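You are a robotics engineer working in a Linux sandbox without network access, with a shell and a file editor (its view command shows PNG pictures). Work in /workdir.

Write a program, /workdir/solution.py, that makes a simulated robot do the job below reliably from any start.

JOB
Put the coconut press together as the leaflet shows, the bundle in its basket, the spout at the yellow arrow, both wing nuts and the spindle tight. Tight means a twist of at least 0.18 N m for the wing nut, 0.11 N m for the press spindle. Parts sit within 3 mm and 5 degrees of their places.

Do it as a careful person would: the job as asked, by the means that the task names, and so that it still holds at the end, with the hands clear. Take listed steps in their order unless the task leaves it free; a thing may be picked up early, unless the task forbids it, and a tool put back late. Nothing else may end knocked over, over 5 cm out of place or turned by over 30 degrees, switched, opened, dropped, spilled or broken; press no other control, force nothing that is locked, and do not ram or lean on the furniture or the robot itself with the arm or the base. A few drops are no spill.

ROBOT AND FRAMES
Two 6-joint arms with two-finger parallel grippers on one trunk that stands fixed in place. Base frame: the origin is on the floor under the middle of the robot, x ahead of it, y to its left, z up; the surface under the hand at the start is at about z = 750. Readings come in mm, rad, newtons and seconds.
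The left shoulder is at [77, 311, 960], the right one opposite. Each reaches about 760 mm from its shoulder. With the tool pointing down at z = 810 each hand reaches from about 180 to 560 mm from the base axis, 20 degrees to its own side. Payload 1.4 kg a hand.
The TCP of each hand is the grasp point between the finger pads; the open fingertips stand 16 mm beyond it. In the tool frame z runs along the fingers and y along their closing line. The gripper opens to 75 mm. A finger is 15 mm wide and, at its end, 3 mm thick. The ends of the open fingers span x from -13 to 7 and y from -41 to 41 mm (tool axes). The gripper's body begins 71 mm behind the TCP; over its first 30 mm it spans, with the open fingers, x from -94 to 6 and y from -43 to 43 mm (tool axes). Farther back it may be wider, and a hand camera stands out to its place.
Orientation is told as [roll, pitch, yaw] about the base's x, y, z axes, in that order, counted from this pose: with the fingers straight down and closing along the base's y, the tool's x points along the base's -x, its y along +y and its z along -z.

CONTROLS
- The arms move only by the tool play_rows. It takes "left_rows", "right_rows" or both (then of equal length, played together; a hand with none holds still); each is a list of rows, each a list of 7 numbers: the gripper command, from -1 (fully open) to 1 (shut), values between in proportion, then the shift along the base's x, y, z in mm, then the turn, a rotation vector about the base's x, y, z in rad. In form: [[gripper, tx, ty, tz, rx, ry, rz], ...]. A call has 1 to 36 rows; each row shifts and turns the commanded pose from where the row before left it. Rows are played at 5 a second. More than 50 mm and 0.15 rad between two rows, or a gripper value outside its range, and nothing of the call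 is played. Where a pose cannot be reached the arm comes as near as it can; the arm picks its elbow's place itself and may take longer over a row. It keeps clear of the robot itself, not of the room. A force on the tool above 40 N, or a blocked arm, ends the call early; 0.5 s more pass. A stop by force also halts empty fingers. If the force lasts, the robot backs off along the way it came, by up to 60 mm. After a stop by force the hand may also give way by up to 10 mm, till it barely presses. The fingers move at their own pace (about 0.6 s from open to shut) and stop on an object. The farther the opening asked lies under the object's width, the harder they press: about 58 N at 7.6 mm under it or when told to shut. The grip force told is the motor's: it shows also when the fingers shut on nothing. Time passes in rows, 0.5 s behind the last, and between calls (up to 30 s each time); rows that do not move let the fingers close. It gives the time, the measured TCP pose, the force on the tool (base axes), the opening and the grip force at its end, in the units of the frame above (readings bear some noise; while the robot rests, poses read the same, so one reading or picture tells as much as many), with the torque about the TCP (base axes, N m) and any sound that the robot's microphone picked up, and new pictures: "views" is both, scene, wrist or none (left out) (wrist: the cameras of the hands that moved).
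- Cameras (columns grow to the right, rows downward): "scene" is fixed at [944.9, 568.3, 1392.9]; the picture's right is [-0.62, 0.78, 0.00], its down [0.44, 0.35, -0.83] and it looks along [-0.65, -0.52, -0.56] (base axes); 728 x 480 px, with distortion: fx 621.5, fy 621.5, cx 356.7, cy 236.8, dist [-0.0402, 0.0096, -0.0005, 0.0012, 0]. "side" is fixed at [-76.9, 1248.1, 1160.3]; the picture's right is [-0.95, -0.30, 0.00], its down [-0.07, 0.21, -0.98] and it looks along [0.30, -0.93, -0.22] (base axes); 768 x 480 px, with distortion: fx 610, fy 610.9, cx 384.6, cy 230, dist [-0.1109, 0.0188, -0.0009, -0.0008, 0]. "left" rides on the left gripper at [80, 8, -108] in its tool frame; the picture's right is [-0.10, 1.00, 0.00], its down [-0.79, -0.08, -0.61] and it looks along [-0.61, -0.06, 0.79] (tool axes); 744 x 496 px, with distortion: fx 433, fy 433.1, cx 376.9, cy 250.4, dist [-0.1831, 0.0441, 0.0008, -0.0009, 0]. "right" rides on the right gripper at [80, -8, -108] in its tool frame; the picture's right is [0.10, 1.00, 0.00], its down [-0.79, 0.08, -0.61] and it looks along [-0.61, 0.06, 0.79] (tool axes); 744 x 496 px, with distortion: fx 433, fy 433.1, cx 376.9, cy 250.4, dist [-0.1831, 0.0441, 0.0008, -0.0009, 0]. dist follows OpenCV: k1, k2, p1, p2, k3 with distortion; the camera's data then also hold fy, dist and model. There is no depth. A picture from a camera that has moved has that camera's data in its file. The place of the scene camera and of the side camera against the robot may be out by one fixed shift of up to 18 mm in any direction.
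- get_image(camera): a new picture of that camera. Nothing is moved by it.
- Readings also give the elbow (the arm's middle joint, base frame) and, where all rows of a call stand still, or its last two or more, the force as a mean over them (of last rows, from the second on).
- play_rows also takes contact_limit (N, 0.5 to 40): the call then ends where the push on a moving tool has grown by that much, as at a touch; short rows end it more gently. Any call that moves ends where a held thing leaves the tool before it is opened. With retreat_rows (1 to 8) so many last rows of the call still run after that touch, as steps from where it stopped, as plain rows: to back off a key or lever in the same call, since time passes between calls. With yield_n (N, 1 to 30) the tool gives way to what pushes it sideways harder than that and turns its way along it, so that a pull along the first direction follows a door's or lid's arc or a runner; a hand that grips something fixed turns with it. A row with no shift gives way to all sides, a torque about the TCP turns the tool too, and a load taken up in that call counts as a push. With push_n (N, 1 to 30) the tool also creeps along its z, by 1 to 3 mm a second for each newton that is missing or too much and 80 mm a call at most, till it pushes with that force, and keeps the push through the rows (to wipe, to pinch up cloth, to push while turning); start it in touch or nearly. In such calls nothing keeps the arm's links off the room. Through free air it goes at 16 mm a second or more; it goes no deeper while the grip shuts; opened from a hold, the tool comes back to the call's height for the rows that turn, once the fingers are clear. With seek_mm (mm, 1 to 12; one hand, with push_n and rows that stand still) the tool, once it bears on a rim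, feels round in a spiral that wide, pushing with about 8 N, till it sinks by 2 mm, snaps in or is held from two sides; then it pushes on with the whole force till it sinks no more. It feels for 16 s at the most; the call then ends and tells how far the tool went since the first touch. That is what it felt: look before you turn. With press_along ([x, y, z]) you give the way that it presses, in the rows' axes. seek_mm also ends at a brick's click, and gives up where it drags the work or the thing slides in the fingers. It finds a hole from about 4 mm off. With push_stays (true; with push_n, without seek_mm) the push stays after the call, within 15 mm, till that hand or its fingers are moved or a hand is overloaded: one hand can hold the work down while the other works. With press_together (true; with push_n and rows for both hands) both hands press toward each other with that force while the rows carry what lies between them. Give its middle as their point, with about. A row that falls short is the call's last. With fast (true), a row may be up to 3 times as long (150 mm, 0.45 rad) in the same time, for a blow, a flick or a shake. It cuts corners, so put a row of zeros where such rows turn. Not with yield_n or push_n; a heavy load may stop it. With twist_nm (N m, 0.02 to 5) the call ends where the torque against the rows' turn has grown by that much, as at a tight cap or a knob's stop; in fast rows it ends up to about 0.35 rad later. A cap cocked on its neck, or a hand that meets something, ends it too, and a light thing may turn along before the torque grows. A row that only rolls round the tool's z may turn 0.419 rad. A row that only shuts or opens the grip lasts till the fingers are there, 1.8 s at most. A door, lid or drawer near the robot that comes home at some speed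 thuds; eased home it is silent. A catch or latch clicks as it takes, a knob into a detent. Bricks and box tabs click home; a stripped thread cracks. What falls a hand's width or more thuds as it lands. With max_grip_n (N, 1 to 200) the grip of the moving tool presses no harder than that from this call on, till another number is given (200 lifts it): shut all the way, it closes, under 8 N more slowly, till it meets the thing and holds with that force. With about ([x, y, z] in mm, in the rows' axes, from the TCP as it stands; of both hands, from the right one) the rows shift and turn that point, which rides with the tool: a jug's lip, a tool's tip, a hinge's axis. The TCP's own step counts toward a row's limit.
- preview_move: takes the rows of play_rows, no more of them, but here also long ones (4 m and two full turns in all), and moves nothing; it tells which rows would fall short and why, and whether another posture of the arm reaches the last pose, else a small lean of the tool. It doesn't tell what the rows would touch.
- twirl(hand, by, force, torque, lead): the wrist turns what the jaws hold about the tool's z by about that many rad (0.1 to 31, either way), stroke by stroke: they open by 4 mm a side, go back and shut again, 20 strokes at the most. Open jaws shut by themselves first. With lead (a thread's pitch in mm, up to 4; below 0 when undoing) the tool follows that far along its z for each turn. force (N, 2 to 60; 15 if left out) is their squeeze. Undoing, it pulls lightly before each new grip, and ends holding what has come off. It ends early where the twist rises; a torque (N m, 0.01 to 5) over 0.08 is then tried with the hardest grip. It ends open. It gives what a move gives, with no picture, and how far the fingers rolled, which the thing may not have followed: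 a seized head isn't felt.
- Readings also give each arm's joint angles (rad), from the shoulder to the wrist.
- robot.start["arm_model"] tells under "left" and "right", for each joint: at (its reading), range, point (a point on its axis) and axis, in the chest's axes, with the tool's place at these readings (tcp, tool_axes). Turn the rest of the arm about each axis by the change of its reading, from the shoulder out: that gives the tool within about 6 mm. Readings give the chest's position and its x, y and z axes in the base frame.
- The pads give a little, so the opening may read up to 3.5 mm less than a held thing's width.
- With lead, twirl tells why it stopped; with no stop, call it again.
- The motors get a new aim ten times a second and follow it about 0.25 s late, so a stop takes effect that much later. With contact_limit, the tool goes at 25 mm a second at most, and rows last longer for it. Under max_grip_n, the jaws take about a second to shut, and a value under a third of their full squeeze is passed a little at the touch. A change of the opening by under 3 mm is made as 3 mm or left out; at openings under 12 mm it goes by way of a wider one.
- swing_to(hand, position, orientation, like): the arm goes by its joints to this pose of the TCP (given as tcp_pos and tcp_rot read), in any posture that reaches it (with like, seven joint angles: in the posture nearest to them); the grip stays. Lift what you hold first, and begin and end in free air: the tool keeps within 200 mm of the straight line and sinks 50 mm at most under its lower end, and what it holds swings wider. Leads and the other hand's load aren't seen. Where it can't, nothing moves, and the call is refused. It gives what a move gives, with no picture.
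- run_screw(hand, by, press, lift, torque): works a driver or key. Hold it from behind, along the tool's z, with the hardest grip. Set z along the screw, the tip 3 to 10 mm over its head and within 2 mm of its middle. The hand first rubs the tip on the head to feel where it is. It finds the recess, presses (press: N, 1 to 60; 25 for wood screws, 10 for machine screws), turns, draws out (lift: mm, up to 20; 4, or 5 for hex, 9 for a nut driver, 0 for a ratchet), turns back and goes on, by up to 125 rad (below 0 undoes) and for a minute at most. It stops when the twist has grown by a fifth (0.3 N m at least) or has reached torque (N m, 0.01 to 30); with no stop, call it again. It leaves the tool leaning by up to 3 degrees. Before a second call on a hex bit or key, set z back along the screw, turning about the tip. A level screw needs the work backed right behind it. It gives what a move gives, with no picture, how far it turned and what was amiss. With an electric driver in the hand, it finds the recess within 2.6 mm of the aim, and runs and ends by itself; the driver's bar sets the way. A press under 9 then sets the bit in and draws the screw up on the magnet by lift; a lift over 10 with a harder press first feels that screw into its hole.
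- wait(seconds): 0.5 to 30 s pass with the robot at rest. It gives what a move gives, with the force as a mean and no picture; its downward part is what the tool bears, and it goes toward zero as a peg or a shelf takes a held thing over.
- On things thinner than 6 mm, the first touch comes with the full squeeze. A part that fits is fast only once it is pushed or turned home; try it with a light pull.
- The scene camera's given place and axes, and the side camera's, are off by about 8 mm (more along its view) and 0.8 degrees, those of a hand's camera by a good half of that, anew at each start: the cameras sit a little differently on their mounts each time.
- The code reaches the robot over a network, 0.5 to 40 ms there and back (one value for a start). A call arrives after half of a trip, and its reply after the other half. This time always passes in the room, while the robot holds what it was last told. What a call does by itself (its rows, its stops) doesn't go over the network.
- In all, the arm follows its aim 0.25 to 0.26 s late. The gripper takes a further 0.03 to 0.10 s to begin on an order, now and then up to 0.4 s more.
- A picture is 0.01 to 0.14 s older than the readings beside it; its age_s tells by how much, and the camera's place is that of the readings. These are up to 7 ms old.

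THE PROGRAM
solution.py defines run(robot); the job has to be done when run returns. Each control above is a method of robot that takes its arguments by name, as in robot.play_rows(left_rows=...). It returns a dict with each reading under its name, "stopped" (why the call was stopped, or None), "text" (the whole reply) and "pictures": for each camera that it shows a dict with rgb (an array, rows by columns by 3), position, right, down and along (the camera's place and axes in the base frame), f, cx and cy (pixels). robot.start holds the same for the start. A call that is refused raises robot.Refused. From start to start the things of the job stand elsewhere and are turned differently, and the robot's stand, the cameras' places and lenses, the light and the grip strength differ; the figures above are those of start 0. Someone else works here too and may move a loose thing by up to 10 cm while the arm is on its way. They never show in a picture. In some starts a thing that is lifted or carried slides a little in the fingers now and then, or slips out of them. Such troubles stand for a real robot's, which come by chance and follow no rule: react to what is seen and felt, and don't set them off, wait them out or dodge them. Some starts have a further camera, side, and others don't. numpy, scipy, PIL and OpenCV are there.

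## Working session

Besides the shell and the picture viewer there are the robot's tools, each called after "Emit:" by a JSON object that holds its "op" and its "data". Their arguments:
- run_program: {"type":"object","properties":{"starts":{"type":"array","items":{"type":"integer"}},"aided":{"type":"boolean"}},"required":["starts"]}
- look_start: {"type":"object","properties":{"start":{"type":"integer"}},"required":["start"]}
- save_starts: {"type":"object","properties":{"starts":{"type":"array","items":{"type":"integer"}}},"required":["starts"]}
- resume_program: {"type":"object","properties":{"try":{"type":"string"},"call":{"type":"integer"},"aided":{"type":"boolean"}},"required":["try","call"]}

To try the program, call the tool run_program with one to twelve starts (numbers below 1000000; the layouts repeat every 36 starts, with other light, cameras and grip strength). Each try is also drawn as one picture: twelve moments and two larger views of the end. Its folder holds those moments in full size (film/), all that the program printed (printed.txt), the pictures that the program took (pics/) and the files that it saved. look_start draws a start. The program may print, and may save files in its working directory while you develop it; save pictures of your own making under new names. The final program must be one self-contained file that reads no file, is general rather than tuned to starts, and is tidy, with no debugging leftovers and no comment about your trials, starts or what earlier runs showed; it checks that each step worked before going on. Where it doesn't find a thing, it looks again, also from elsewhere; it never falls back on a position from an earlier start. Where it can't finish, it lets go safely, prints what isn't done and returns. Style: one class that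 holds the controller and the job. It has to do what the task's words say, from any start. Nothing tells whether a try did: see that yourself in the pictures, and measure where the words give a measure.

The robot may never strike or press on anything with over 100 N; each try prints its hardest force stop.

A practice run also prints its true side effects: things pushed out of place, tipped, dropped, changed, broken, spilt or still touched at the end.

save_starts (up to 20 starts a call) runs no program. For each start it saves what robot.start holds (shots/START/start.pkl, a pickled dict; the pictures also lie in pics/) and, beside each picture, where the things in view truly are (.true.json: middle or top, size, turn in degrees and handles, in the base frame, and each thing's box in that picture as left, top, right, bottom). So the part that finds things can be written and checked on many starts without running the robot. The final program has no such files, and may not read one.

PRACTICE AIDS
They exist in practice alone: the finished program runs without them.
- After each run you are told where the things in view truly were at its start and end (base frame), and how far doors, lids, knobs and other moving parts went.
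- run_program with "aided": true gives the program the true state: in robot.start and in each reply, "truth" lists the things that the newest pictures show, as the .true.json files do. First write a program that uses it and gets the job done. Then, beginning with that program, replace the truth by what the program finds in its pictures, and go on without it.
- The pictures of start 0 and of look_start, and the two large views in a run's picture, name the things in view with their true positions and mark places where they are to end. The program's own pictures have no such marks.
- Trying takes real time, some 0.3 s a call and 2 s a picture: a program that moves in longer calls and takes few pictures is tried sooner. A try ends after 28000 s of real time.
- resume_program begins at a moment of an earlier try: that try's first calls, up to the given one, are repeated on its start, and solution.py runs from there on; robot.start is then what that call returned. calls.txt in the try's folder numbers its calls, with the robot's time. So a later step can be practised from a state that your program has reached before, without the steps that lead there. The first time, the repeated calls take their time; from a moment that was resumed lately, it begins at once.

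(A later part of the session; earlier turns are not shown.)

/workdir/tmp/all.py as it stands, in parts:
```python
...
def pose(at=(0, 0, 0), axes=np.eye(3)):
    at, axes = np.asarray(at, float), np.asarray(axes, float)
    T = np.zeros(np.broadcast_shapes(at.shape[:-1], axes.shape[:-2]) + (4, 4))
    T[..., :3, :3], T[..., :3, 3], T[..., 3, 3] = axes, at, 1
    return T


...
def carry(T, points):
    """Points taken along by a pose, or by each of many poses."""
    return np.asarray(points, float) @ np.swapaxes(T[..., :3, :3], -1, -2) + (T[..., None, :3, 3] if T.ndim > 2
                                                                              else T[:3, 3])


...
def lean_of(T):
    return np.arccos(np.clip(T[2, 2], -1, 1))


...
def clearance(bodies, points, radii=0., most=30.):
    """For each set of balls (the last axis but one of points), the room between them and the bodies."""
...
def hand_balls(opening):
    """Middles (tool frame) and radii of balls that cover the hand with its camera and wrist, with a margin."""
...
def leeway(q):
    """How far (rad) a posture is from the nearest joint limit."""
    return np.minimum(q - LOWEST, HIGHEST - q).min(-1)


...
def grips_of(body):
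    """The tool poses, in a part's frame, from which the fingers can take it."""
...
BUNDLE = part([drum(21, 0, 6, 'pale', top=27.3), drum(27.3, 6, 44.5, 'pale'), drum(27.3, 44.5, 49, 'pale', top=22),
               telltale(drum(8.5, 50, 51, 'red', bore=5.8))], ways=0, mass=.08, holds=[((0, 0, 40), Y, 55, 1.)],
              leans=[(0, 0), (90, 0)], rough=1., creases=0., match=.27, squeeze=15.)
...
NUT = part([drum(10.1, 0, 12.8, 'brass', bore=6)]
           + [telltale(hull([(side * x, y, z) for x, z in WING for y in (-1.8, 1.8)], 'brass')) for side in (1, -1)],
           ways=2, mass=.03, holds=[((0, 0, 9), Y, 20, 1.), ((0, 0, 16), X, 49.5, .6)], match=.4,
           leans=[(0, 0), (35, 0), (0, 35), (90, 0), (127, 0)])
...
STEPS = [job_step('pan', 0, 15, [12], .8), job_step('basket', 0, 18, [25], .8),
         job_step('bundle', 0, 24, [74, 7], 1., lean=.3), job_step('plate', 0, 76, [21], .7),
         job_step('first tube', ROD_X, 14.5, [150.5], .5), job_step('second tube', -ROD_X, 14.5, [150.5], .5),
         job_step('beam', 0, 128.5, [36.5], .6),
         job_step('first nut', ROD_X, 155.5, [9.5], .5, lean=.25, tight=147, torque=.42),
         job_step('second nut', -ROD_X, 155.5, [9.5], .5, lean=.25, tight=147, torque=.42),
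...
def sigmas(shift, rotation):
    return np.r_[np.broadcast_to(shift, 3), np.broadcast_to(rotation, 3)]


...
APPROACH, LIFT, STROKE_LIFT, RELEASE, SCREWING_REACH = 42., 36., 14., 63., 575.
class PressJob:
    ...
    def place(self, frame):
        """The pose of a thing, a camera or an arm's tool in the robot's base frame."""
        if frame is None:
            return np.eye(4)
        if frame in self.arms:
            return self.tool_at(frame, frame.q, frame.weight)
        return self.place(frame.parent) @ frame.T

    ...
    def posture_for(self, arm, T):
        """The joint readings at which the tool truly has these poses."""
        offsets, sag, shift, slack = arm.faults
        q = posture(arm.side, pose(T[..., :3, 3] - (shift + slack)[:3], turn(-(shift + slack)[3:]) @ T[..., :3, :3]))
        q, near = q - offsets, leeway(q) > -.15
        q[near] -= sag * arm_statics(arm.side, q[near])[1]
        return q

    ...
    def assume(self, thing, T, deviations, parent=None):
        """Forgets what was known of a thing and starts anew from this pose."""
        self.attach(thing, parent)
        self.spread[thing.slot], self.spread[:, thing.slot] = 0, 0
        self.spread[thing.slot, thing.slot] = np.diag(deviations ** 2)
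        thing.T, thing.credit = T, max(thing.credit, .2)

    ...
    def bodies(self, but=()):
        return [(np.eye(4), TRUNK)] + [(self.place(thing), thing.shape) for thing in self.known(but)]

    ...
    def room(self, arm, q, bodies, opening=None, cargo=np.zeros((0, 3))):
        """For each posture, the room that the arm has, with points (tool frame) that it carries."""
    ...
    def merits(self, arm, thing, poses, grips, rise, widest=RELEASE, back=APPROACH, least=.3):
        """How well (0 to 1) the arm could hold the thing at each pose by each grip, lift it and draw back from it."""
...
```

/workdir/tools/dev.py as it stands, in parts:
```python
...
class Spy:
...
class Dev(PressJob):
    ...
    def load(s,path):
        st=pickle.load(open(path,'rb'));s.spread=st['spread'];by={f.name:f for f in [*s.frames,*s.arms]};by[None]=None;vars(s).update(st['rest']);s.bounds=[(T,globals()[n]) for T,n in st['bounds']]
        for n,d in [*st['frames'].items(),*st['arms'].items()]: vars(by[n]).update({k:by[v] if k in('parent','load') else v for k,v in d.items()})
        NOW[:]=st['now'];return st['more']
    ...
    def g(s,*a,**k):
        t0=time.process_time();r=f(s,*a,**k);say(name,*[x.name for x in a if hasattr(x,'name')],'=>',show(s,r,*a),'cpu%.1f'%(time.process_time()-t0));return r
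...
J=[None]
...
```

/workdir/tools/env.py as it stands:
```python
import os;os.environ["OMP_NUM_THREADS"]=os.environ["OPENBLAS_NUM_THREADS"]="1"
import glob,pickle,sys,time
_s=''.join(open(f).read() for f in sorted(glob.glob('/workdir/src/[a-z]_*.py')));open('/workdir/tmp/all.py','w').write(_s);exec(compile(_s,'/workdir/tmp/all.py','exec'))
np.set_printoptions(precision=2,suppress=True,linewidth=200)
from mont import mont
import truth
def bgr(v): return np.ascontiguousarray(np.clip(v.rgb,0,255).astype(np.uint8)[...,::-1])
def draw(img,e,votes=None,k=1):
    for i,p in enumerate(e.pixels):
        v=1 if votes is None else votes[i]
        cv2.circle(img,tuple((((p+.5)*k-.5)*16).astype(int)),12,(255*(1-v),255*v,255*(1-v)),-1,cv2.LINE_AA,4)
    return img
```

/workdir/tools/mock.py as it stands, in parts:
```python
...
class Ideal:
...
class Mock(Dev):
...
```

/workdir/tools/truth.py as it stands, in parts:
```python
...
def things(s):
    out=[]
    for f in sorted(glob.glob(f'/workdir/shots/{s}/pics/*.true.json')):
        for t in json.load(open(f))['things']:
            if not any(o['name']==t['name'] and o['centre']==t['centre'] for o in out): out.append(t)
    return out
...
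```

View /workdir/tmp/a.png

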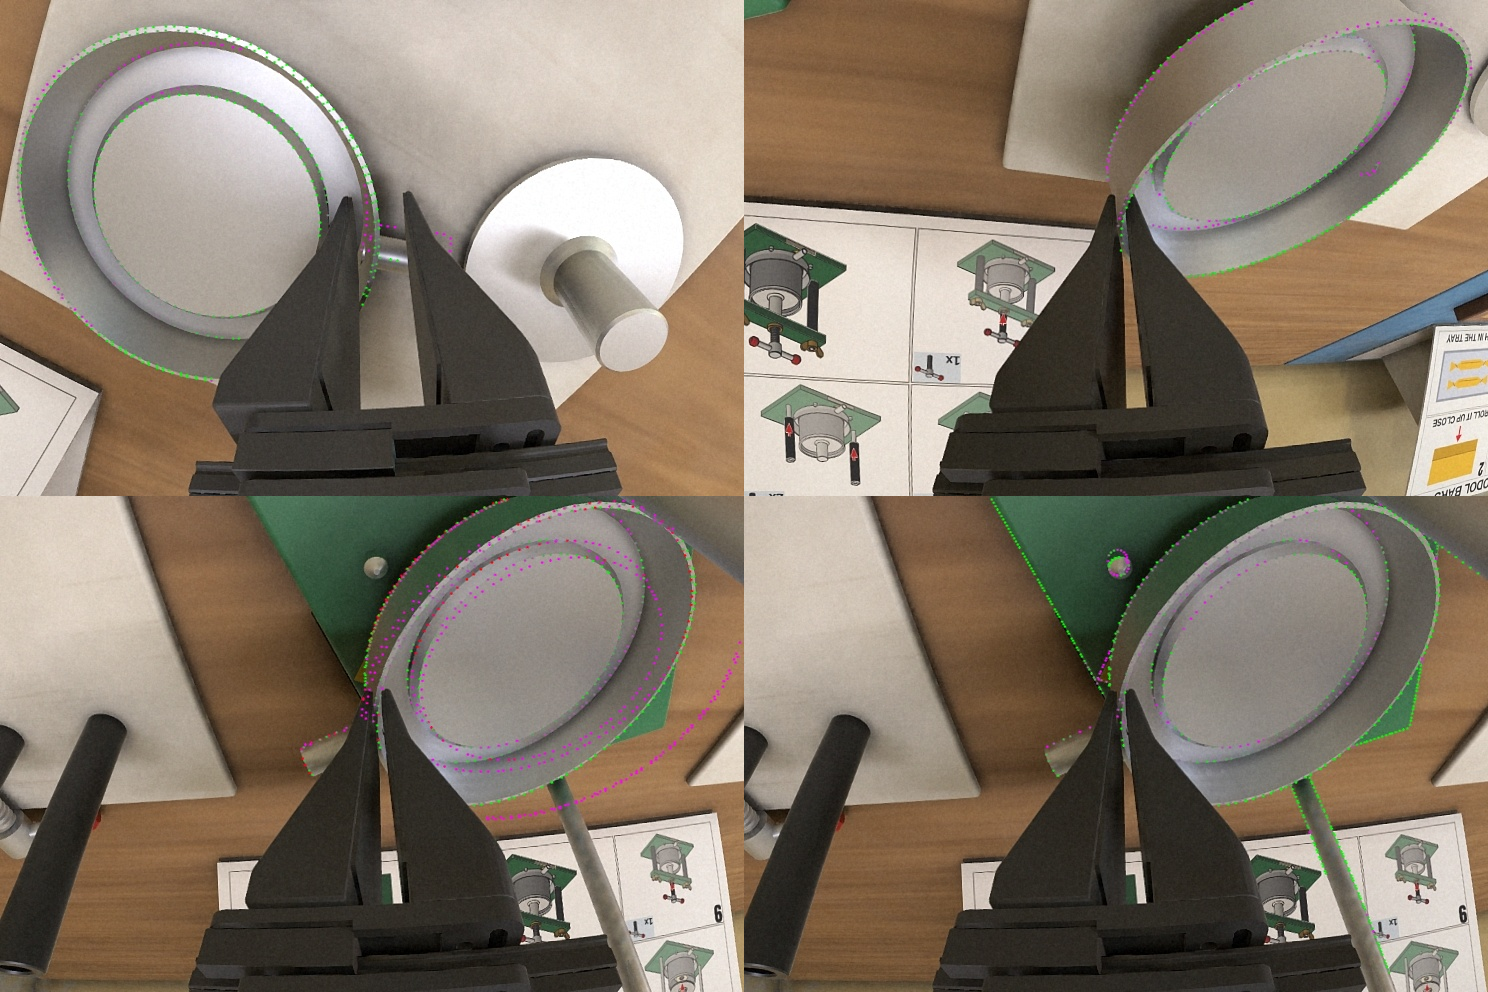

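```bash
cd /workdir/tools && cat > t.py <<'E'
from mock import *
def setup(s,upto):
    r=Ideal(s);j=J[0]=Mock(Spy(r));j.load('/workdir/tmp/belief%d.pkl'%s)
    for st in STEPS:
        if st.name==upto: return j,st
        j.assume(j.things[st.name],st.seats[0],sigmas(.3,.003),j.base)
if __name__=='__main__':
  for s in (7,21,10,0):
    j,st=setup(s,'bundle');t=j.things['bundle'];g=grips_of(BUNDLE);goals=j.place(j.base)@st.seats
    if s==7:
        print(len(g.tool))
        for T,w in zip(g.tool,g.worth):
            if T[2,2]<-.7 and T[1,1]>0:
                m,r=hand_balls(63);m2,r2=hand_balls(60);print(T[:3,3].round(1),T[:3,2],w,'%.1f %.1f'%(clearance(j.bodies([t]),carry(goals[3]@T,m),r),clearance(j.bodies([t]),carry(goals[3]@T,m2),r2)))
    for arm in j.arms:
        m=j.merits(arm,t,goals,g,88);h=j.merits(arm,t,j.place(t)[None],g,LIFT,75)[0];k=m.max(0)>0
        print(s,arm.name,np.flatnonzero(k),m.max(0)[k],h[k],'lean %.0f'%(57*lean_of(t.T)),t.T[:3,3].round())
E
python3 t.py
```

```text
2880
[-5.   0.  49.4] [ 0.59  0.   -0.81] 0.8 -1.8 -3.1
[-2.9  0.  50.2] [ 0.41  0.   -0.91] 0.8 -2.0 -2.0
[-0.7  0.  50.6] [ 0.21  0.   -0.98] 0.8 0.9 0.9
[ 1.5  0.  50.5] [ 0.  0. -1.] 0.8 -1.1 -1.0
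[ 3.7  0.  50. ] [-0.21  0.   -0.98] 0.8 -3.8 -3.5
[ 5.6  0.  49. ] [-0.41  0.   -0.91] 0.8 -2.9 -3.6
[ 7.4  0.  47.6] [-0.59  0.   -0.81] 0.8 -3.1 -2.7
[-4.8 -1.3 49.4] [ 0.57  0.15 -0.81] 0.8 -1.8 -3.1
[-2.8 -0.8 50.2] [ 0.39  0.11 -0.91] 0.8 -2.0 -2.0
[-0.7 -0.2 50.6] [ 0.2   0.05 -0.98] 0.8 0.9 0.9
[ 1.4  0.4 50.5] [ 0.  0. -1.] 0.8 -1.1 -1.0
[ 3.5  0.9 50. ] [-0.2  -0.05 -0.98] 0.8 -3.8 -3.5
[ 5.4  1.5 49. ] [-0.39 -0.11 -0.91] 0.8 -2.9 -3.6
[ 7.1  1.9 47.6] [-0.57 -0.15 -0.81] 0.8 -3.1 -2.7
[-4.3 -2.5 49.4] [ 0.51  0.29 -0.81] 0.8 -1.8 -3.1
[-2.5 -1.5 50.2] [ 0.35  0.2  -0.91] 0.8 -2.0 -2.0
[-0.6 -0.4 50.6] [ 0.18  0.1  -0.98] 0.8 0.9 0.9
[ 1.3  0.7 50.5] [ 0.  0. -1.] 0.8 -1.1 -1.0
[ 3.2  1.8 50. ] [-0.18 -0.1  -0.98] 0.8 -3.8 -3.5
[ 4.9  2.8 49. ] [-0.35 -0.2  -0.91] 0.8 -2.9 -3.6
[ 6.4  3.7 47.6] [-0.51 -0.29 -0.81] 0.8 -3.1 -2.7
[-3.5 -3.5 49.4] [ 0.42  0.42 -0.81] 0.8 -3.1 -3.1
[-2.1 -2.1 50.2] [ 0.29  0.29 -0.91] 0.8 -2.0 -2.0
[-0.5 -0.5 50.6] [ 0.15  0.15 -0.98] 0.8 -8.4 -7.0
[ 1.1  1.1 50.5] [ 0.  0. -1.] 0.8 -9.0 -7.5
[ 2.6  2.6 50. ] [-0.15 -0.15 -0.98] 0.8 -5.4 -4.1
[ 4.  4. 49.] [-0.29 -0.29 -0.91] 0.8 -9.1 -7.6
[ 5.2  5.2 47.6] [-0.42 -0.42 -0.81] 0.8 -8.0 -6.6
[-2.5 -4.3 49.4] [ 0.29  0.51 -0.81] 0.8 -1.8 -3.1
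[-1.5 -2.5 50.2] [ 0.2   0.35 -0.91] 0.8 -2.0 -2.0
[-0.4 -0.6 50.6] [ 0.1   0.18 -0.98] 0.8 -15.6 -15.6
[ 0.7  1.3 50.5] [ 0.  0. -1.] 0.8 -16.2 -16.3
[ 1.8  3.2 50. ] [-0.1  -0.18 -0.98] 0.8 -25.1 -25.4
[ 2.8  4.9 49. ] [-0.2  -0.35 -0.91] 0.8 -14.9 -14.9
[ 3.7  6.4 47.6] [-0.29 -0.51 -0.81] 0.8 -24.8 -25.0
[-1.3 -4.8 49.4] [ 0.15  0.57 -0.81] 0.8 -1.8 -3.1
[-0.8 -2.8 50.2] [ 0.11  0.39 -0.91] 0.8 -2.0 -2.0
[-0.2 -0.7 50.6] [ 0.05  0.2  -0.98] 0.8 -7.7 -7.6
[ 0.4  1.4 50.5] [ 0.  0. -1.] 0.8 -24.8 -24.4
[ 0.9  3.5 50. ] [-0.05 -0.2  -0.98] 0.8 -17.3 -17.2
[ 1.5  5.4 49. ] [-0.11 -0.39 -0.91] 0.8 -21.8 -21.7
[ 1.9  7.1 47.6] [-0.15 -0.57 -0.81] 0.8 -18.3 -18.2
[-0.  -5.  49.4] [ 0.    0.59 -0.81] 0.8 -11.7 -11.7
[-0.  -2.9 50.2] [ 0.    0.41 -0.91] 0.8 -12.1 -12.1
[-0.  -0.7 50.6] [ 0.    0.21 -0.98] 0.8 -5.8 -5.8
[ 0.   1.5 50.5] [ 0.  0. -1.] 0.8 -24.3 -24.3
[ 0.   3.7 50. ] [-0.   -0.21 -0.98] 0.8 -23.1 -23.1
[ 0.   5.6 49. ] [-0.   -0.41 -0.91] 0.8 -38.7 -38.7
[ 0.   7.4 47.6] [-0.   -0.59 -0.81] 0.8 -22.5 -22.5
[ 1.9 -7.1 47.6] [-0.15  0.57 -0.81] 0.8 -18.3 -18.2
[ 1.5 -5.4 49. ] [-0.11  0.39 -0.91] 0.8 -21.8 -21.7
[ 0.9 -3.5 50. ] [-0.05  0.2  -0.98] 0.8 -17.3 -17.2
[ 0.4 -1.4 50.5] [-0.  0. -1.] 0.8 -24.8 -24.4
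[-0.2  0.7 50.6] [ 0.05 -0.2  -0.98] 0.8 -7.7 -7.6
[-0.8  2.8 50.2] [ 0.11 -0.39 -0.91] 0.8 -2.0 -2.0
[-1.3  4.8 49.4] [ 0.15 -0.57 -0.81] 0.8 -1.8 -3.1
[ 3.7 -6.4 47.6] [-0.29  0.51 -0.81] 0.8 -24.8 -25.0
[ 2.8 -4.9 49. ] [-0.2   0.35 -0.91] 0.8 -14.9 -14.9
[ 1.8 -3.2 50. ] [-0.1   0.18 -0.98] 0.8 -25.1 -25.4
[ 0.8 -1.3 50.5] [-0.  0. -1.] 0.8 -16.2 -16.3
[-0.4  0.6 50.6] [ 0.1  -0.18 -0.98] 0.8 -15.6 -15.6
[-1.5  2.5 50.2] [ 0.2  -0.35 -0.91] 0.8 -2.0 -2.0
[-2.5  4.3 49.4] [ 0.29 -0.51 -0.81] 0.8 -1.8 -3.1
[ 5.2 -5.2 47.6] [-0.42  0.42 -0.81] 0.8 -8.0 -6.6
[ 4. -4. 49.] [-0.29  0.29 -0.91] 0.8 -9.1 -7.6
[ 2.6 -2.6 50. ] [-0.15  0.15 -0.98] 0.8 -5.4 -4.1
[ 1.1 -1.1 50.5] [-0.  0. -1.] 0.8 -9.0 -7.5
[-0.5  0.5 50.6] [ 0.15 -0.15 -0.98] 0.8 -8.4 -7.0
[-2.1  2.1 50.2] [ 0.29 -0.29 -0.91] 0.8 -2.0 -2.0
[-3.5  3.5 49.4] [ 0.42 -0.42 -0.81] 0.8 -3.1 -3.1
[ 6.4 -3.7 47.6] [-0.51  0.29 -0.81] 0.8 -3.1 -2.7
[ 4.9 -2.8 49. ] [-0.35  0.2  -0.91] 0.8 -2.9 -3.6
[ 3.2 -1.8 50. ] [-0.18  0.1  -0.98] 0.8 -3.8 -3.5
[ 1.3 -0.8 50.5] [-0.  0. -1.] 0.8 -1.1 -1.0
[-0.6  0.4 50.6] [ 0.18 -0.1  -0.98] 0.8 0.9 0.9
[-2.5  1.5 50.2] [ 0.35 -0.2  -0.91] 0.8 -2.0 -2.0
[-4.3  2.5 49.4] [ 0.51 -0.29 -0.81] 0.8 -1.8 -3.1
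[ 7.1 -1.9 47.6] [-0.57  0.15 -0.81] 0.8 -3.1 -2.7
[ 5.4 -1.5 49. ] [-0.39  0.11 -0.91] 0.8 -2.9 -3.6
[ 3.5 -0.9 50. ] [-0.2   0.05 -0.98] 0.8 -3.8 -3.5
[ 1.4 -0.4 50.5] [-0.  0. -1.] 0.8 -1.1 -1.0
[-0.7  0.2 50.6] [ 0.2  -0.05 -0.98] 0.8 0.9 0.9
[-2.8  0.8 50.2] [ 0.39 -0.11 -0.91] 0.8 -2.0 -2.0
[-4.8  1.3 49.4] [ 0.57 -0.15 -0.81] 0.8 -1.8 -3.1
[ 7.4 -0.  47.6] [-0.59  0.   -0.81] 0.8 -3.1 -2.7
[ 5.6 -0.  49. ] [-0.41  0.   -0.91] 0.8 -2.9 -3.6
[ 3.7 -0.  50. ] [-0.21  0.   -0.98] 0.8 -3.8 -3.5
[ 1.5 -0.  50.5] [-0.  0. -1.] 0.8 -1.1 -1.0
[-0.7  0.  50.6] [ 0.21 -0.   -0.98] 0.8 0.9 0.9
[-2.9  0.  50.2] [ 0.41 -0.   -0.91] 0.8 -2.0 -2.0
[-5.   0.  49.4] [ 0.59 -0.   -0.81] 0.8 -1.8 -3.1
[ 7.1  1.9 47.6] [-0.57 -0.15 -0.81] 0.8 -3.1 -2.7
[ 5.4  1.5 49. ] [-0.39 -0.11 -0.91] 0.8 -2.9 -3.6
[ 3.5  0.9 50. ] [-0.2  -0.05 -0.98] 0.8 -3.8 -3.5
[ 1.4  0.4 50.5] [-0. -0. -1.] 0.8 -1.1 -1.0
[-0.7 -0.2 50.6] [ 0.2   0.05 -0.98] 0.8 0.9 0.9
[-2.8 -0.8 50.2] [ 0.39  0.11 -0.91] 0.8 -2.0 -2.0
[-4.8 -1.3 49.4] [ 0.57  0.15 -0.81] 0.8 -1.8 -3.1
[ 6.4  3.7 47.6] [-0.51 -0.29 -0.81] 0.8 -3.1 -2.7
[ 4.9  2.8 49. ] [-0.35 -0.2  -0.91] 0.8 -2.9 -3.6
[ 3.2  1.8 50. ] [-0.18 -0.1  -0.98] 0.8 -3.8 -3.5
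[ 1.3  0.8 50.5] [-0. -0. -1.] 0.8 -1.1 -1.0
[-0.6 -0.4 50.6] [ 0.18  0.1  -0.98] 0.8 0.9 0.9
[-2.5 -1.5 50.2] [ 0.35  0.2  -0.91] 0.8 -2.0 -2.0
[-4.3 -2.5 49.4] [ 0.51  0.29 -0.81] 0.8 -1.8 -3.1
[ 5.2  5.2 47.6] [-0.42 -0.42 -0.81] 0.8 -8.0 -6.6
[ 4.  4. 49.] [-0.29 -0.29 -0.91] 0.8 -9.1 -7.6
[ 2.6  2.6 50. ] [-0.15 -0.15 -0.98] 0.8 -5.4 -4.1
[ 1.1  1.1 50.5] [-0. -0. -1.] 0.8 -9.0 -7.5
[-0.5 -0.5 50.6] [ 0.15  0.15 -0.98] 0.8 -8.4 -7.0
[-2.1 -2.1 50.2] [ 0.29  0.29 -0.91] 0.8 -2.0 -2.0
[-3.5 -3.5 49.4] [ 0.42  0.42 -0.81] 0.8 -3.1 -3.1
[ 3.7  6.4 47.6] [-0.29 -0.51 -0.81] 0.8 -24.8 -25.0
[ 2.8  4.9 49. ] [-0.2  -0.35 -0.91] 0.8 -14.9 -14.9
[ 1.8  3.2 50. ] [-0.1  -0.18 -0.98] 0.8 -25.1 -25.4
[ 0.8  1.3 50.5] [-0. -0. -1.] 0.8 -16.2 -16.3
[-0.4 -0.6 50.6] [ 0.1   0.18 -0.98] 0.8 -15.6 -15.6
[-1.5 -2.5 50.2] [ 0.2   0.35 -0.91] 0.8 -2.0 -2.0
[-2.5 -4.3 49.4] [ 0.29  0.51 -0.81] 0.8 -1.8 -3.1
[ 1.9  7.1 47.6] [-0.15 -0.57 -0.81] 0.8 -18.3 -18.2
[ 1.5  5.4 49. ] [-0.11 -0.39 -0.91] 0.8 -21.8 -21.7
[ 0.9  3.5 50. ] [-0.05 -0.2  -0.98] 0.8 -17.3 -17.2
[ 0.4  1.4 50.5] [-0. -0. -1.] 0.8 -24.8 -24.4
[-0.2 -0.7 50.6] [ 0.05  0.2  -0.98] 0.8 -7.7 -7.6
[-0.8 -2.8 50.2] [ 0.11  0.39 -0.91] 0.8 -2.0 -2.0
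[-1.3 -4.8 49.4] [ 0.15  0.57 -0.81] 0.8 -1.8 -3.1
[ 0.   7.4 47.6] [-0.   -0.59 -0.81] 0.8 -22.5 -22.5
[ 0.   5.6 49. ] [-0.   -0.41 -0.91] 0.8 -38.7 -38.7
[ 0.   3.7 50. ] [-0.   -0.21 -0.98] 0.8 -23.1 -23.1
[ 0.   1.5 50.5] [-0. -0. -1.] 0.8 -24.3 -24.3
[-0.  -0.7 50.6] [ 0.    0.21 -0.98] 0.8 -5.8 -5.8
[-0.  -2.9 50.2] [ 0.    0.41 -0.91] 0.8 -12.1 -12.1
[-0.  -5.  49.4] [ 0.    0.59 -0.81] 0.8 -11.7 -11.7
[-1.3  4.8 49.4] [ 0.15 -0.57 -0.81] 0.8 -1.8 -3.1
[-0.8  2.8 50.2] [ 0.11 -0.39 -0.91] 0.8 -2.0 -2.0
[-0.2  0.7 50.6] [ 0.05 -0.2  -0.98] 0.8 -7.7 -7.6
[ 0.4 -1.4 50.5] [ 0. -0. -1.] 0.8 -24.8 -24.4
[ 0.9 -3.5 50. ] [-0.05  0.2  -0.98] 0.8 -17.3 -17.2
[ 1.5 -5.4 49. ] [-0.11  0.39 -0.91] 0.8 -21.8 -21.7
[ 1.9 -7.1 47.6] [-0.15  0.57 -0.81] 0.8 -18.3 -18.2
[-2.5  4.3 49.4] [ 0.29 -0.51 -0.81] 0.8 -1.8 -3.1
[-1.5  2.5 50.2] [ 0.2  -0.35 -0.91] 0.8 -2.0 -2.0
[-0.4  0.6 50.6] [ 0.1  -0.18 -0.98] 0.8 -15.6 -15.6
[ 0.7 -1.3 50.5] [ 0. -0. -1.] 0.8 -16.2 -16.3
[ 1.8 -3.2 50. ] [-0.1   0.18 -0.98] 0.8 -25.1 -25.4
[ 2.8 -4.9 49. ] [-0.2   0.35 -0.91] 0.8 -14.9 -14.9
[ 3.7 -6.4 47.6] [-0.29  0.51 -0.81] 0.8 -24.8 -25.0
[-3.5  3.5 49.4] [ 0.42 -0.42 -0.81] 0.8 -3.1 -3.1
[-2.1  2.1 50.2] [ 0.29 -0.29 -0.91] 0.8 -2.0 -2.0
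[-0.5  0.5 50.6] [ 0.15 -0.15 -0.98] 0.8 -8.4 -7.0
[ 1.1 -1.1 50.5] [ 0. -0. -1.] 0.8 -9.0 -7.5
[ 2.6 -2.6 50. ] [-0.15  0.15 -0.98] 0.8 -5.4 -4.1
[ 4. -4. 49.] [-0.29  0.29 -0.91] 0.8 -9.1 -7.6
[ 5.2 -5.2 47.6] [-0.42  0.42 -0.81] 0.8 -8.0 -6.6
[-4.3  2.5 49.4] [ 0.51 -0.29 -0.81] 0.8 -1.8 -3.1
[-2.5  1.5 50.2] [ 0.35 -0.2  -0.91] 0.8 -2.0 -2.0
[-0.6  0.4 50.6] [ 0.18 -0.1  -0.98] 0.8 0.9 0.9
[ 1.3 -0.7 50.5] [ 0. -0. -1.] 0.8 -1.1 -1.0
[ 3.2 -1.8 50. ] [-0.18  0.1  -0.98] 0.8 -3.8 -3.5
[ 4.9 -2.8 49. ] [-0.35  0.2  -0.91] 0.8 -2.9 -3.6
[ 6.4 -3.7 47.6] [-0.51  0.29 -0.81] 0.8 -3.1 -2.7
[-4.8  1.3 49.4] [ 0.57 -0.15 -0.81] 0.8 -1.8 -3.1
[-2.8  0.8 50.2] [ 0.39 -0.11 -0.91] 0.8 -2.0 -2.0
[-0.7  0.2 50.6] [ 0.2  -0.05 -0.98] 0.8 0.9 0.9
[ 1.4 -0.4 50.5] [ 0. -0. -1.] 0.8 -1.1 -1.0
[ 3.5 -0.9 50. ] [-0.2   0.05 -0.98] 0.8 -3.8 -3.5
[ 5.4 -1.5 49. ] [-0.39  0.11 -0.91] 0.8 -2.9 -3.6
[ 7.1 -1.9 47.6] [-0.57  0.15 -0.81] 0.8 -3.1 -2.7
[-3.   0.  41.5] [ 0.59  0.   -0.81] 1.0 -2.7 -4.0
[-2.6  0.  42.1] [ 0.41  0.   -0.91] 1.0 -3.9 -2.5
[-2.1  0.  42.6] [ 0.21  0.   -0.98] 1.0 -3.0 -1.8
[-1.5  0.  43. ] [ 0.  0. -1.] 1.0 -2.5 -3.4
[-0.8  0.  43.2] [-0.21  0.   -0.98] 1.0 -3.8 -3.2
[-0.2  0.  43.4] [-0.41  0.   -0.91] 1.0 -3.5 -3.1
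[ 0.5  0.  43.3] [-0.59  0.   -0.81] 1.0 -4.3 -4.3
[-2.9 -0.8 41.5] [ 0.57  0.15 -0.81] 1.0 -2.7 -4.0
[-2.5 -0.7 42.1] [ 0.39  0.11 -0.91] 1.0 -3.9 -2.5
[-2.  -0.5 42.6] [ 0.2   0.05 -0.98] 1.0 -3.0 -1.8
[-1.4 -0.4 43. ] [ 0.  0. -1.] 1.0 -2.5 -3.4
[-0.8 -0.2 43.2] [-0.2  -0.05 -0.98] 1.0 -3.8 -3.2
[-0.1 -0.  43.4] [-0.39 -0.11 -0.91] 1.0 -3.5 -3.1
[ 0.5  0.1 43.3] [-0.57 -0.15 -0.81] 1.0 -4.3 -4.3
[-2.6 -1.5 41.5] [ 0.51  0.29 -0.81] 1.0 -2.7 -4.0
[-2.2 -1.3 42.1] [ 0.35  0.2  -0.91] 1.0 -3.9 -2.5
[-1.8 -1.  42.6] [ 0.18  0.1  -0.98] 1.0 -3.0 -1.8
[-1.3 -0.8 43. ] [ 0.  0. -1.] 1.0 -2.5 -3.4
[-0.7 -0.4 43.2] [-0.18 -0.1  -0.98] 1.0 -3.8 -3.2
[-0.1 -0.1 43.4] [-0.35 -0.2  -0.91] 1.0 -3.5 -3.1
[ 0.5  0.3 43.3] [-0.51 -0.29 -0.81] 1.0 -4.3 -4.3
[-2.1 -2.1 41.5] [ 0.42  0.42 -0.81] 1.0 -2.7 -4.0
[-1.8 -1.8 42.1] [ 0.29  0.29 -0.91] 1.0 -3.9 -2.5
[-1.5 -1.5 42.6] [ 0.15  0.15 -0.98] 1.0 -9.0 -7.6
[-1.1 -1.1 43. ] [ 0.  0. -1.] 1.0 -8.3 -6.9
[-0.6 -0.6 43.2] [-0.15 -0.15 -0.98] 1.0 -7.1 -5.7
[-0.1 -0.1 43.4] [-0.29 -0.29 -0.91] 1.0 -8.9 -7.5
[ 0.4  0.4 43.3] [-0.42 -0.42 -0.81] 1.0 -7.7 -6.3
[-1.5 -2.6 41.5] [ 0.29  0.51 -0.81] 1.0 -2.7 -4.0
[-1.3 -2.2 42.1] [ 0.2   0.35 -0.91] 1.0 -3.9 -2.5
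[-1.  -1.8 42.6] [ 0.1   0.18 -0.98] 1.0 -15.1 -15.1
[-0.8 -1.3 43. ] [ 0.  0. -1.] 1.0 -19.2 -19.3
[-0.4 -0.7 43.2] [-0.1  -0.18 -0.98] 1.0 -21.2 -21.3
[-0.1 -0.1 43.4] [-0.2  -0.35 -0.91] 1.0 -19.0 -19.1
[ 0.3  0.5 43.3] [-0.29 -0.51 -0.81] 1.0 -19.9 -19.9
[-0.8 -2.9 41.5] [ 0.15  0.57 -0.81] 1.0 -2.7 -4.0
[-0.7 -2.5 42.1] [ 0.11  0.39 -0.91] 1.0 -3.9 -2.5
[-0.5 -2.  42.6] [ 0.05  0.2  -0.98] 1.0 -6.6 -6.6
[-0.4 -1.4 43. ] [ 0.  0. -1.] 1.0 -24.2 -23.9
[-0.2 -0.8 43.2] [-0.05 -0.2  -0.98] 1.0 -13.8 -13.7
[-0.  -0.1 43.4] [-0.11 -0.39 -0.91] 1.0 -24.4 -24.1
[ 0.1  0.5 43.3] [-0.15 -0.57 -0.81] 1.0 -19.5 -19.4
[-0.  -3.  41.5] [ 0.    0.59 -0.81] 1.0 -13.6 -13.6
[-0.  -2.6 42.1] [ 0.    0.41 -0.91] 1.0 -14.5 -14.5
[-0.  -2.1 42.6] [ 0.    0.21 -0.98] 1.0 -8.4 -8.4
[-0.  -1.5 43. ] [ 0.  0. -1.] 1.0 -21.3 -21.3
[-0.  -0.8 43.2] [-0.   -0.21 -0.98] 1.0 -20.8 -20.8
[-0.  -0.2 43.4] [-0.   -0.41 -0.91] 1.0 -39.6 -39.6
[ 0.   0.5 43.3] [-0.   -0.59 -0.81] 1.0 -29.3 -29.3
[ 0.1 -0.5 43.3] [-0.15  0.57 -0.81] 1.0 -19.5 -19.4
[-0.   0.1 43.4] [-0.11  0.39 -0.91] 1.0 -24.4 -24.1
[-0.2  0.8 43.2] [-0.05  0.2  -0.98] 1.0 -13.8 -13.7
[-0.4  1.4 43. ] [-0.  0. -1.] 1.0 -24.2 -23.9
[-0.5  2.  42.6] [ 0.05 -0.2  -0.98] 1.0 -6.6 -6.6
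[-0.7  2.5 42.1] [ 0.11 -0.39 -0.91] 1.0 -3.9 -2.5
[-0.8  2.9 41.5] [ 0.15 -0.57 -0.81] 1.0 -2.7 -4.0
[ 0.3 -0.5 43.3] [-0.29  0.51 -0.81] 1.0 -19.9 -19.9
[-0.1  0.1 43.4] [-0.2   0.35 -0.91] 1.0 -19.0 -19.1
[-0.4  0.7 43.2] [-0.1   0.18 -0.98] 1.0 -21.2 -21.3
[-0.7  1.3 43. ] [-0.  0. -1.] 1.0 -19.2 -19.3
[-1.   1.8 42.6] [ 0.1  -0.18 -0.98] 1.0 -15.1 -15.1
[-1.3  2.2 42.1] [ 0.2  -0.35 -0.91] 1.0 -3.9 -2.5
[-1.5  2.6 41.5] [ 0.29 -0.51 -0.81] 1.0 -2.7 -4.0
[ 0.4 -0.4 43.3] [-0.42  0.42 -0.81] 1.0 -7.7 -6.3
[-0.1  0.1 43.4] [-0.29  0.29 -0.91] 1.0 -8.9 -7.5
[-0.6  0.6 43.2] [-0.15  0.15 -0.98] 1.0 -7.1 -5.7
[-1.1  1.1 43. ] [-0.  0. -1.] 1.0 -8.3 -6.9
[-1.5  1.5 42.6] [ 0.15 -0.15 -0.98] 1.0 -9.0 -7.6
[-1.8  1.8 42.1] [ 0.29 -0.29 -0.91] 1.0 -3.9 -2.5
[-2.1  2.1 41.5] [ 0.42 -0.42 -0.81] 1.0 -2.7 -4.0
[ 0.5 -0.3 43.3] [-0.51  0.29 -0.81] 1.0 -4.3 -4.3
[-0.1  0.1 43.4] [-0.35  0.2  -0.91] 1.0 -3.5 -3.1
[-0.7  0.4 43.2] [-0.18  0.1  -0.98] 1.0 -3.8 -3.2
[-1.3  0.7 43. ] [-0.  0. -1.] 1.0 -2.5 -3.4
[-1.8  1.  42.6] [ 0.18 -0.1  -0.98] 1.0 -3.0 -1.8
[-2.2  1.3 42.1] [ 0.35 -0.2  -0.91] 1.0 -3.9 -2.5
[-2.6  1.5 41.5] [ 0.51 -0.29 -0.81] 1.0 -2.7 -4.0
[ 0.5 -0.1 43.3] [-0.57  0.15 -0.81] 1.0 -4.3 -4.3
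[-0.1  0.  43.4] [-0.39  0.11 -0.91] 1.0 -3.5 -3.1
[-0.8  0.2 43.2] [-0.2   0.05 -0.98] 1.0 -3.8 -3.2
[-1.4  0.4 43. ] [-0.  0. -1.] 1.0 -2.5 -3.4
[-2.   0.5 42.6] [ 0.2  -0.05 -0.98] 1.0 -3.0 -1.8
[-2.5  0.7 42.1] [ 0.39 -0.11 -0.91] 1.0 -3.9 -2.5
[-2.9  0.8 41.5] [ 0.57 -0.15 -0.81] 1.0 -2.7 -4.0
[ 0.5 -0.  43.3] [-0.59  0.   -0.81] 1.0 -4.3 -4.3
[-0.2 -0.  43.4] [-0.41  0.   -0.91] 1.0 -3.5 -3.1
[-0.8 -0.  43.2] [-0.21  0.   -0.98] 1.0 -3.8 -3.2
[-1.5 -0.  43. ] [-0.  0. -1.] 1.0 -2.5 -3.4
[-2.1  0.  42.6] [ 0.21 -0.   -0.98] 1.0 -3.0 -1.8
[-2.6  0.  42.1] [ 0.41 -0.   -0.91] 1.0 -3.9 -2.5
[-3.   0.  41.5] [ 0.59 -0.   -0.81] 1.0 -2.7 -4.0
[ 0.5  0.1 43.3] [-0.57 -0.15 -0.81] 1.0 -4.3 -4.3
[-0.1 -0.  43.4] [-0.39 -0.11 -0.91] 1.0 -3.5 -3.1
[-0.8 -0.2 43.2] [-0.2  -0.05 -0.98] 1.0 -3.8 -3.2
[-1.4 -0.4 43. ] [-0. -0. -1.] 1.0 -2.5 -3.4
[-2.  -0.5 42.6] [ 0.2   0.05 -0.98] 1.0 -3.0 -1.8
[-2.5 -0.7 42.1] [ 0.39  0.11 -0.91] 1.0 -3.9 -2.5
[-2.9 -0.8 41.5] [ 0.57  0.15 -0.81] 1.0 -2.7 -4.0
[ 0.5  0.3 43.3] [-0.51 -0.29 -0.81] 1.0 -4.3 -4.3
[-0.1 -0.1 43.4] [-0.35 -0.2  -0.91] 1.0 -3.5 -3.1
[-0.7 -0.4 43.2] [-0.18 -0.1  -0.98] 1.0 -3.8 -3.2
[-1.3 -0.7 43. ] [-0. -0. -1.] 1.0 -2.5 -3.4
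[-1.8 -1.  42.6] [ 0.18  0.1  -0.98] 1.0 -3.0 -1.8
[-2.2 -1.3 42.1] [ 0.35  0.2  -0.91] 1.0 -3.9 -2.5
[-2.6 -1.5 41.5] [ 0.51  0.29 -0.81] 1.0 -2.7 -4.0
[ 0.4  0.4 43.3] [-0.42 -0.42 -0.81] 1.0 -7.7 -6.3
[-0.1 -0.1 43.4] [-0.29 -0.29 -0.91] 1.0 -8.9 -7.5
[-0.6 -0.6 43.2] [-0.15 -0.15 -0.98] 1.0 -7.1 -5.7
[-1.1 -1.1 43. ] [-0. -0. -1.] 1.0 -8.3 -6.9
[-1.5 -1.5 42.6] [ 0.15  0.15 -0.98] 1.0 -9.0 -7.6
[-1.8 -1.8 42.1] [ 0.29  0.29 -0.91] 1.0 -3.9 -2.5
[-2.1 -2.1 41.5] [ 0.42  0.42 -0.81] 1.0 -2.7 -4.0
[ 0.3  0.5 43.3] [-0.29 -0.51 -0.81] 1.0 -19.9 -19.9
[-0.1 -0.1 43.4] [-0.2  -0.35 -0.91] 1.0 -19.0 -19.1
[-0.4 -0.7 43.2] [-0.1  -0.18 -0.98] 1.0 -21.2 -21.3
[-0.7 -1.3 43. ] [-0. -0. -1.] 1.0 -19.2 -19.3
[-1.  -1.8 42.6] [ 0.1   0.18 -0.98] 1.0 -15.1 -15.1
[-1.3 -2.2 42.1] [ 0.2   0.35 -0.91] 1.0 -3.9 -2.5
[-1.5 -2.6 41.5] [ 0.29  0.51 -0.81] 1.0 -2.7 -4.0
[ 0.1  0.5 43.3] [-0.15 -0.57 -0.81] 1.0 -19.5 -19.4
[-0.  -0.1 43.4] [-0.11 -0.39 -0.91] 1.0 -24.4 -24.1
[-0.2 -0.8 43.2] [-0.05 -0.2  -0.98] 1.0 -13.8 -13.7
[-0.4 -1.4 43. ] [-0. -0. -1.] 1.0 -24.2 -23.9
[-0.5 -2.  42.6] [ 0.05  0.2  -0.98] 1.0 -6.6 -6.6
[-0.7 -2.5 42.1] [ 0.11  0.39 -0.91] 1.0 -3.9 -2.5
[-0.8 -2.9 41.5] [ 0.15  0.57 -0.81] 1.0 -2.7 -4.0
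[ 0.   0.5 43.3] [-0.   -0.59 -0.81] 1.0 -29.3 -29.3
[ 0.  -0.2 43.4] [-0.   -0.41 -0.91] 1.0 -39.6 -39.6
[-0.  -0.8 43.2] [-0.   -0.21 -0.98] 1.0 -20.8 -20.8
[-0.  -1.5 43. ] [-0. -0. -1.] 1.0 -21.3 -21.3
[-0.  -2.1 42.6] [ 0.    0.21 -0.98] 1.0 -8.4 -8.4
[-0.  -2.6 42.1] [ 0.    0.41 -0.91] 1.0 -14.5 -14.5
[-0.  -3.  41.5] [ 0.    0.59 -0.81] 1.0 -13.6 -13.6
[-0.8  2.9 41.5] [ 0.15 -0.57 -0.81] 1.0 -2.7 -4.0
[-0.7  2.5 42.1] [ 0.11 -0.39 -0.91] 1.0 -3.9 -2.5
[-0.5  2.  42.6] [ 0.05 -0.2  -0.98] 1.0 -6.6 -6.6
[-0.4  1.4 43. ] [ 0. -0. -1.] 1.0 -24.2 -23.9
[-0.2  0.8 43.2] [-0.05  0.2  -0.98] 1.0 -13.8 -13.7
[-0.   0.1 43.4] [-0.11  0.39 -0.91] 1.0 -24.4 -24.1
[ 0.1 -0.5 43.3] [-0.15  0.57 -0.81] 1.0 -19.5 -19.4
[-1.5  2.6 41.5] [ 0.29 -0.51 -0.81] 1.0 -2.7 -4.0
[-1.3  2.2 42.1] [ 0.2  -0.35 -0.91] 1.0 -3.9 -2.5
[-1.   1.8 42.6] [ 0.1  -0.18 -0.98] 1.0 -15.1 -15.1
[-0.8  1.3 43. ] [ 0. -0. -1.] 1.0 -19.2 -19.3
[-0.4  0.7 43.2] [-0.1   0.18 -0.98] 1.0 -21.2 -21.3
[-0.1  0.1 43.4] [-0.2   0.35 -0.91] 1.0 -19.0 -19.1
[ 0.3 -0.5 43.3] [-0.29  0.51 -0.81] 1.0 -19.9 -19.9
[-2.1  2.1 41.5] [ 0.42 -0.42 -0.81] 1.0 -2.7 -4.0
[-1.8  1.8 42.1] [ 0.29 -0.29 -0.91] 1.0 -3.9 -2.5
[-1.5  1.5 42.6] [ 0.15 -0.15 -0.98] 1.0 -9.0 -7.6
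[-1.1  1.1 43. ] [ 0. -0. -1.] 1.0 -8.3 -6.9
[-0.6  0.6 43.2] [-0.15  0.15 -0.98] 1.0 -7.1 -5.7
[-0.1  0.1 43.4] [-0.29  0.29 -0.91] 1.0 -8.9 -7.5
[ 0.4 -0.4 43.3] [-0.42  0.42 -0.81] 1.0 -7.7 -6.3
[-2.6  1.5 41.5] [ 0.51 -0.29 -0.81] 1.0 -2.7 -4.0
[-2.2  1.3 42.1] [ 0.35 -0.2  -0.91] 1.0 -3.9 -2.5
[-1.8  1.  42.6] [ 0.18 -0.1  -0.98] 1.0 -3.0 -1.8
[-1.3  0.8 43. ] [ 0. -0. -1.] 1.0 -2.5 -3.4
[-0.7  0.4 43.2] [-0.18  0.1  -0.98] 1.0 -3.8 -3.2
[-0.1  0.1 43.4] [-0.35  0.2  -0.91] 1.0 -3.5 -3.1
[ 0.5 -0.3 43.3] [-0.51  0.29 -0.81] 1.0 -4.3 -4.3
[-2.9  0.8 41.5] [ 0.57 -0.15 -0.81] 1.0 -2.7 -4.0
[-2.5  0.7 42.1] [ 0.39 -0.11 -0.91] 1.0 -3.9 -2.5
[-2.   0.5 42.6] [ 0.2  -0.05 -0.98] 1.0 -3.0 -1.8
[-1.4  0.4 43. ] [ 0. -0. -1.] 1.0 -2.5 -3.4
[-0.8  0.2 43.2] [-0.2   0.05 -0.98] 1.0 -3.8 -3.2
[-0.1  0.  43.4] [-0.39  0.11 -0.91] 1.0 -3.5 -3.1
[ 0.5 -0.1 43.3] [-0.57  0.15 -0.81] 1.0 -4.3 -4.3
7 left [] [] [] lean 4 [286. 397. 761.]
7 right [] [] [] lean 4 [286. 397. 761.]
21 left [  13   47   73  107  133  167  193  227  253  287  313  347  373  407  433  467  493  527  553  587  613  647  673  707  733  767  793  827  853  887  913  947  973 1007 1033 1067 1093 1127 1153 1187 1213 1247 1273
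 1307 1333 1367 1393 1427] [0.15 0.15 0.16 0.16 0.15 0.15 0.16 0.16 0.15 0.15 0.16 0.16 0.15 0.15 0.16 0.16 0.15 0.15 0.16 0.16 0.15 0.15 0.16 0.16 0.15 0.15 0.16 0.16 0.15 0.15 0.16 0.16 0.15 0.15 0.16 0.16 0.15 0.15 0.16 0.16 0.15 0.15 0.16
 0.16 0.15 0.15 0.16 0.16] [0.   0.94 0.   0.94 0.86 0.94 0.95 0.07 0.96 0.   0.96 0.   0.96 0.   0.96 0.   0.95 0.   0.95 0.   0.95 0.   0.95 0.   0.94 0.   0.94 0.   0.94 0.86 0.07 0.95 0.   0.96 0.   0.96 0.   0.96 0.   0.96 0.   0.95 0.
 0.95 0.   0.95 0.   0.95] lean 2 [351. 379. 758.]
21 right [] [] [] lean 2 [351. 379. 758.]
10 left [] [] [] lean 2 [411. 371. 760.]
10 right [  14   46   74  106  134  166  194  226  254  286  314  346  374  406  434  466  494  526  554  586  614  646  674  706  734  766  794  826  854  886  914  946  974 1006 1034 1066 1094 1126 1154 1186 1214 1246 1274
 1306 1334 1366 1394 1426] [0.14 0.14 0.08 0.08 0.14 0.14 0.08 0.08 0.14 0.14 0.08 0.08 0.14 0.14 0.08 0.08 0.14 0.14 0.08 0.08 0.14 0.14 0.08 0.08 0.14 0.14 0.08 0.08 0.14 0.14 0.08 0.08 0.14 0.14 0.08 0.08 0.14 0.14 0.08 0.08 0.14 0.14 0.08
 0.08 0.14 0.14 0.08 0.08] [0. 0. 0. 0. 0. 0. 0. 0. 0. 0. 0. 0. 0. 0. 0. 0. 0. 0. 0. 0. 0. 0. 0. 0. 0. 0. 0. 0. 0. 0. 0. 0. 0. 0. 0. 0. 0. 0. 0. 0. 0. 0. 0. 0. 0. 0. 0. 0.] lean 2 [411. 371. 760.]
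0 left [  14   46   74  106  134  166  194  226  254  286  314  346  374  406  434  466  494  526  554  586  614  646  674  706  734  766  794  826  854  886  914  946  974 1006 1034 1066 1094 1126 1154 1186 1214 1246 1274
 1306 1334 1366 1394 1426] [0.32 0.32 0.29 0.29 0.32 0.32 0.29 0.29 0.32 0.32 0.29 0.29 0.32 0.32 0.29 0.29 0.32 0.32 0.29 0.29 0.32 0.32 0.29 0.29 0.32 0.32 0.29 0.29 0.32 0.32 0.29 0.29 0.32 0.32 0.29 0.29 0.32 0.32 0.29 0.29 0.32 0.32 0.29
 0.29 0.32 0.32 0.29 0.29] [0.   0.99 0.   0.99 0.   0.99 0.   0.   0.   0.   0.   0.   0.   0.   0.   0.   0.   0.   0.   0.   0.   0.   0.78 0.   0.99 0.   0.99 0.   0.99 0.   0.   0.   0.   0.   0.   0.   0.   0.   0.   0.   0.   0.   0.
 0.   0.   0.   0.   0.78] lean 2 [222. 399. 759.]
0 right [  14   46   74  106  134  166  194  226  254  286  314  346  374  406  434  466  494  526  554  586  614  646  674  706  734  766  794  826  854  886  914  946  974 1006 1034 1066 1094 1126 1154 1186 1214 1246 1274
 1306 1334 1366 1394 1426] [0.34 0.34 0.35 0.35 0.34 0.34 0.35 0.35 0.34 0.34 0.35 0.35 0.34 0.34 0.35 0.35 0.34 0.34 0.35 0.35 0.34 0.34 0.35 0.35 0.34 0.34 0.35 0.35 0.34 0.34 0.35 0.35 0.34 0.34 0.35 0.35 0.34 0.34 0.35 0.35 0.34 0.34 0.35
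 0.35 0.34 0.34 0.35 0.35] [0. 0. 0. 0. 0. 0. 0. 0. 0. 0. 0. 0. 0. 0. 0. 0. 0. 0. 0. 0. 0. 0. 0. 0. 0. 0. 0. 0. 0. 0. 0. 0. 0. 0. 0. 0. 0. 0. 0. 0. 0. 0. 0. 0. 0. 0. 0. 0.] lean 2 [222. 399. 759.]
```

```bash
cd /workdir/tools && cat > t2.py <<'E'
from t import *
for s in (1,10,20):
    j,st=setup(s,'first nut');t=j.things['second nut'];g=grips_of(NUT);T=j.place(t)
    print(s,T[:3,3].round(),'z',T[:3,2],'x',T[:3,0],'low %.1f'%carry(T,NUT.skin)[:,2].min(),len(g.tool))
    for arm in j.arms:
        tools=T@g.tool;q=j.posture_for(arm,tools);q2=j.posture_for(arm,tools@pose(-APPROACH*Z));k=np.flatnonzero((leeway(q)>.03)&(leeway(q2)>.03))
        if len(k)==0: continue
        r=np.array([j.room(arm,q[[i]],j.bodies([t]),g.opening[i])[0] for i in k])
        for i in np.argsort(-r)[:2]: print('  ',arm.name,len(k),'room %.1f'%r[i],'w',g.width[k[i]],'z',tools[k[i]][:3,2],'y',tools[k[i]][:3,1])
E
python3 t2.py | head -20
```

```text
1 [ 181. -367.  760.] z [-0.01 -0.01  1.  ] x [-0.62 -0.79 -0.01] low 759.4 240
   left 8 room -47.6 w 20.0 z [-0.58 -0.74 -0.32] y [ 0.79 -0.62 -0.  ]
   left 8 room -73.7 w 49.5 z [ 0.78 -0.61 -0.11] y [0.62 0.79 0.01]
   right 50 room -7.3 w 49.5 z [-0.46  0.37 -0.81] y [0.62 0.79 0.01]
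   right 50 room -8.2 w 20.0 z [-0.36 -0.45 -0.82] y [-0.79  0.62  0.  ]
10 [ 351. -280.  763.] z [-1.    0.1  -0.01] x [-0.1 -1.   0. ] low 753.3 240
   left 20 room -40.1 w 20.0 z [ 0.01 -1.    0.  ] y [ 0.01 -0.   -1.  ]
   left 20 room -40.2 w 20.0 z [ 0.01 -1.    0.  ] y [ 0.01 -0.   -1.  ]
   right 13 room 6.9 w 49.5 z [-0.1   0.01 -1.  ] y [ 0.1  1.  -0. ]
   right 13 room 6.7 w 49.5 z [-0.3   0.03 -0.95] y [ 0.1  1.  -0. ]
20 [ 264. -144.  761.] z [-0.96  0.27  0.01] x [-0.25 -0.91  0.32] low 751.1 240
   left 16 room -4.5 w 49.5 z [-0.2  -0.28 -0.94] y [ 0.25  0.91 -0.32]
   left 16 room -4.6 w 49.5 z [-0.39 -0.21 -0.9 ] y [ 0.25  0.91 -0.32]
   right 35 room -6.6 w 49.5 z [-0.2  -0.28 -0.94] y [ 0.25  0.91 -0.32]
   right 35 room -6.7 w 49.5 z [-0.39 -0.21 -0.9 ] y [ 0.25  0.91 -0.32]
```

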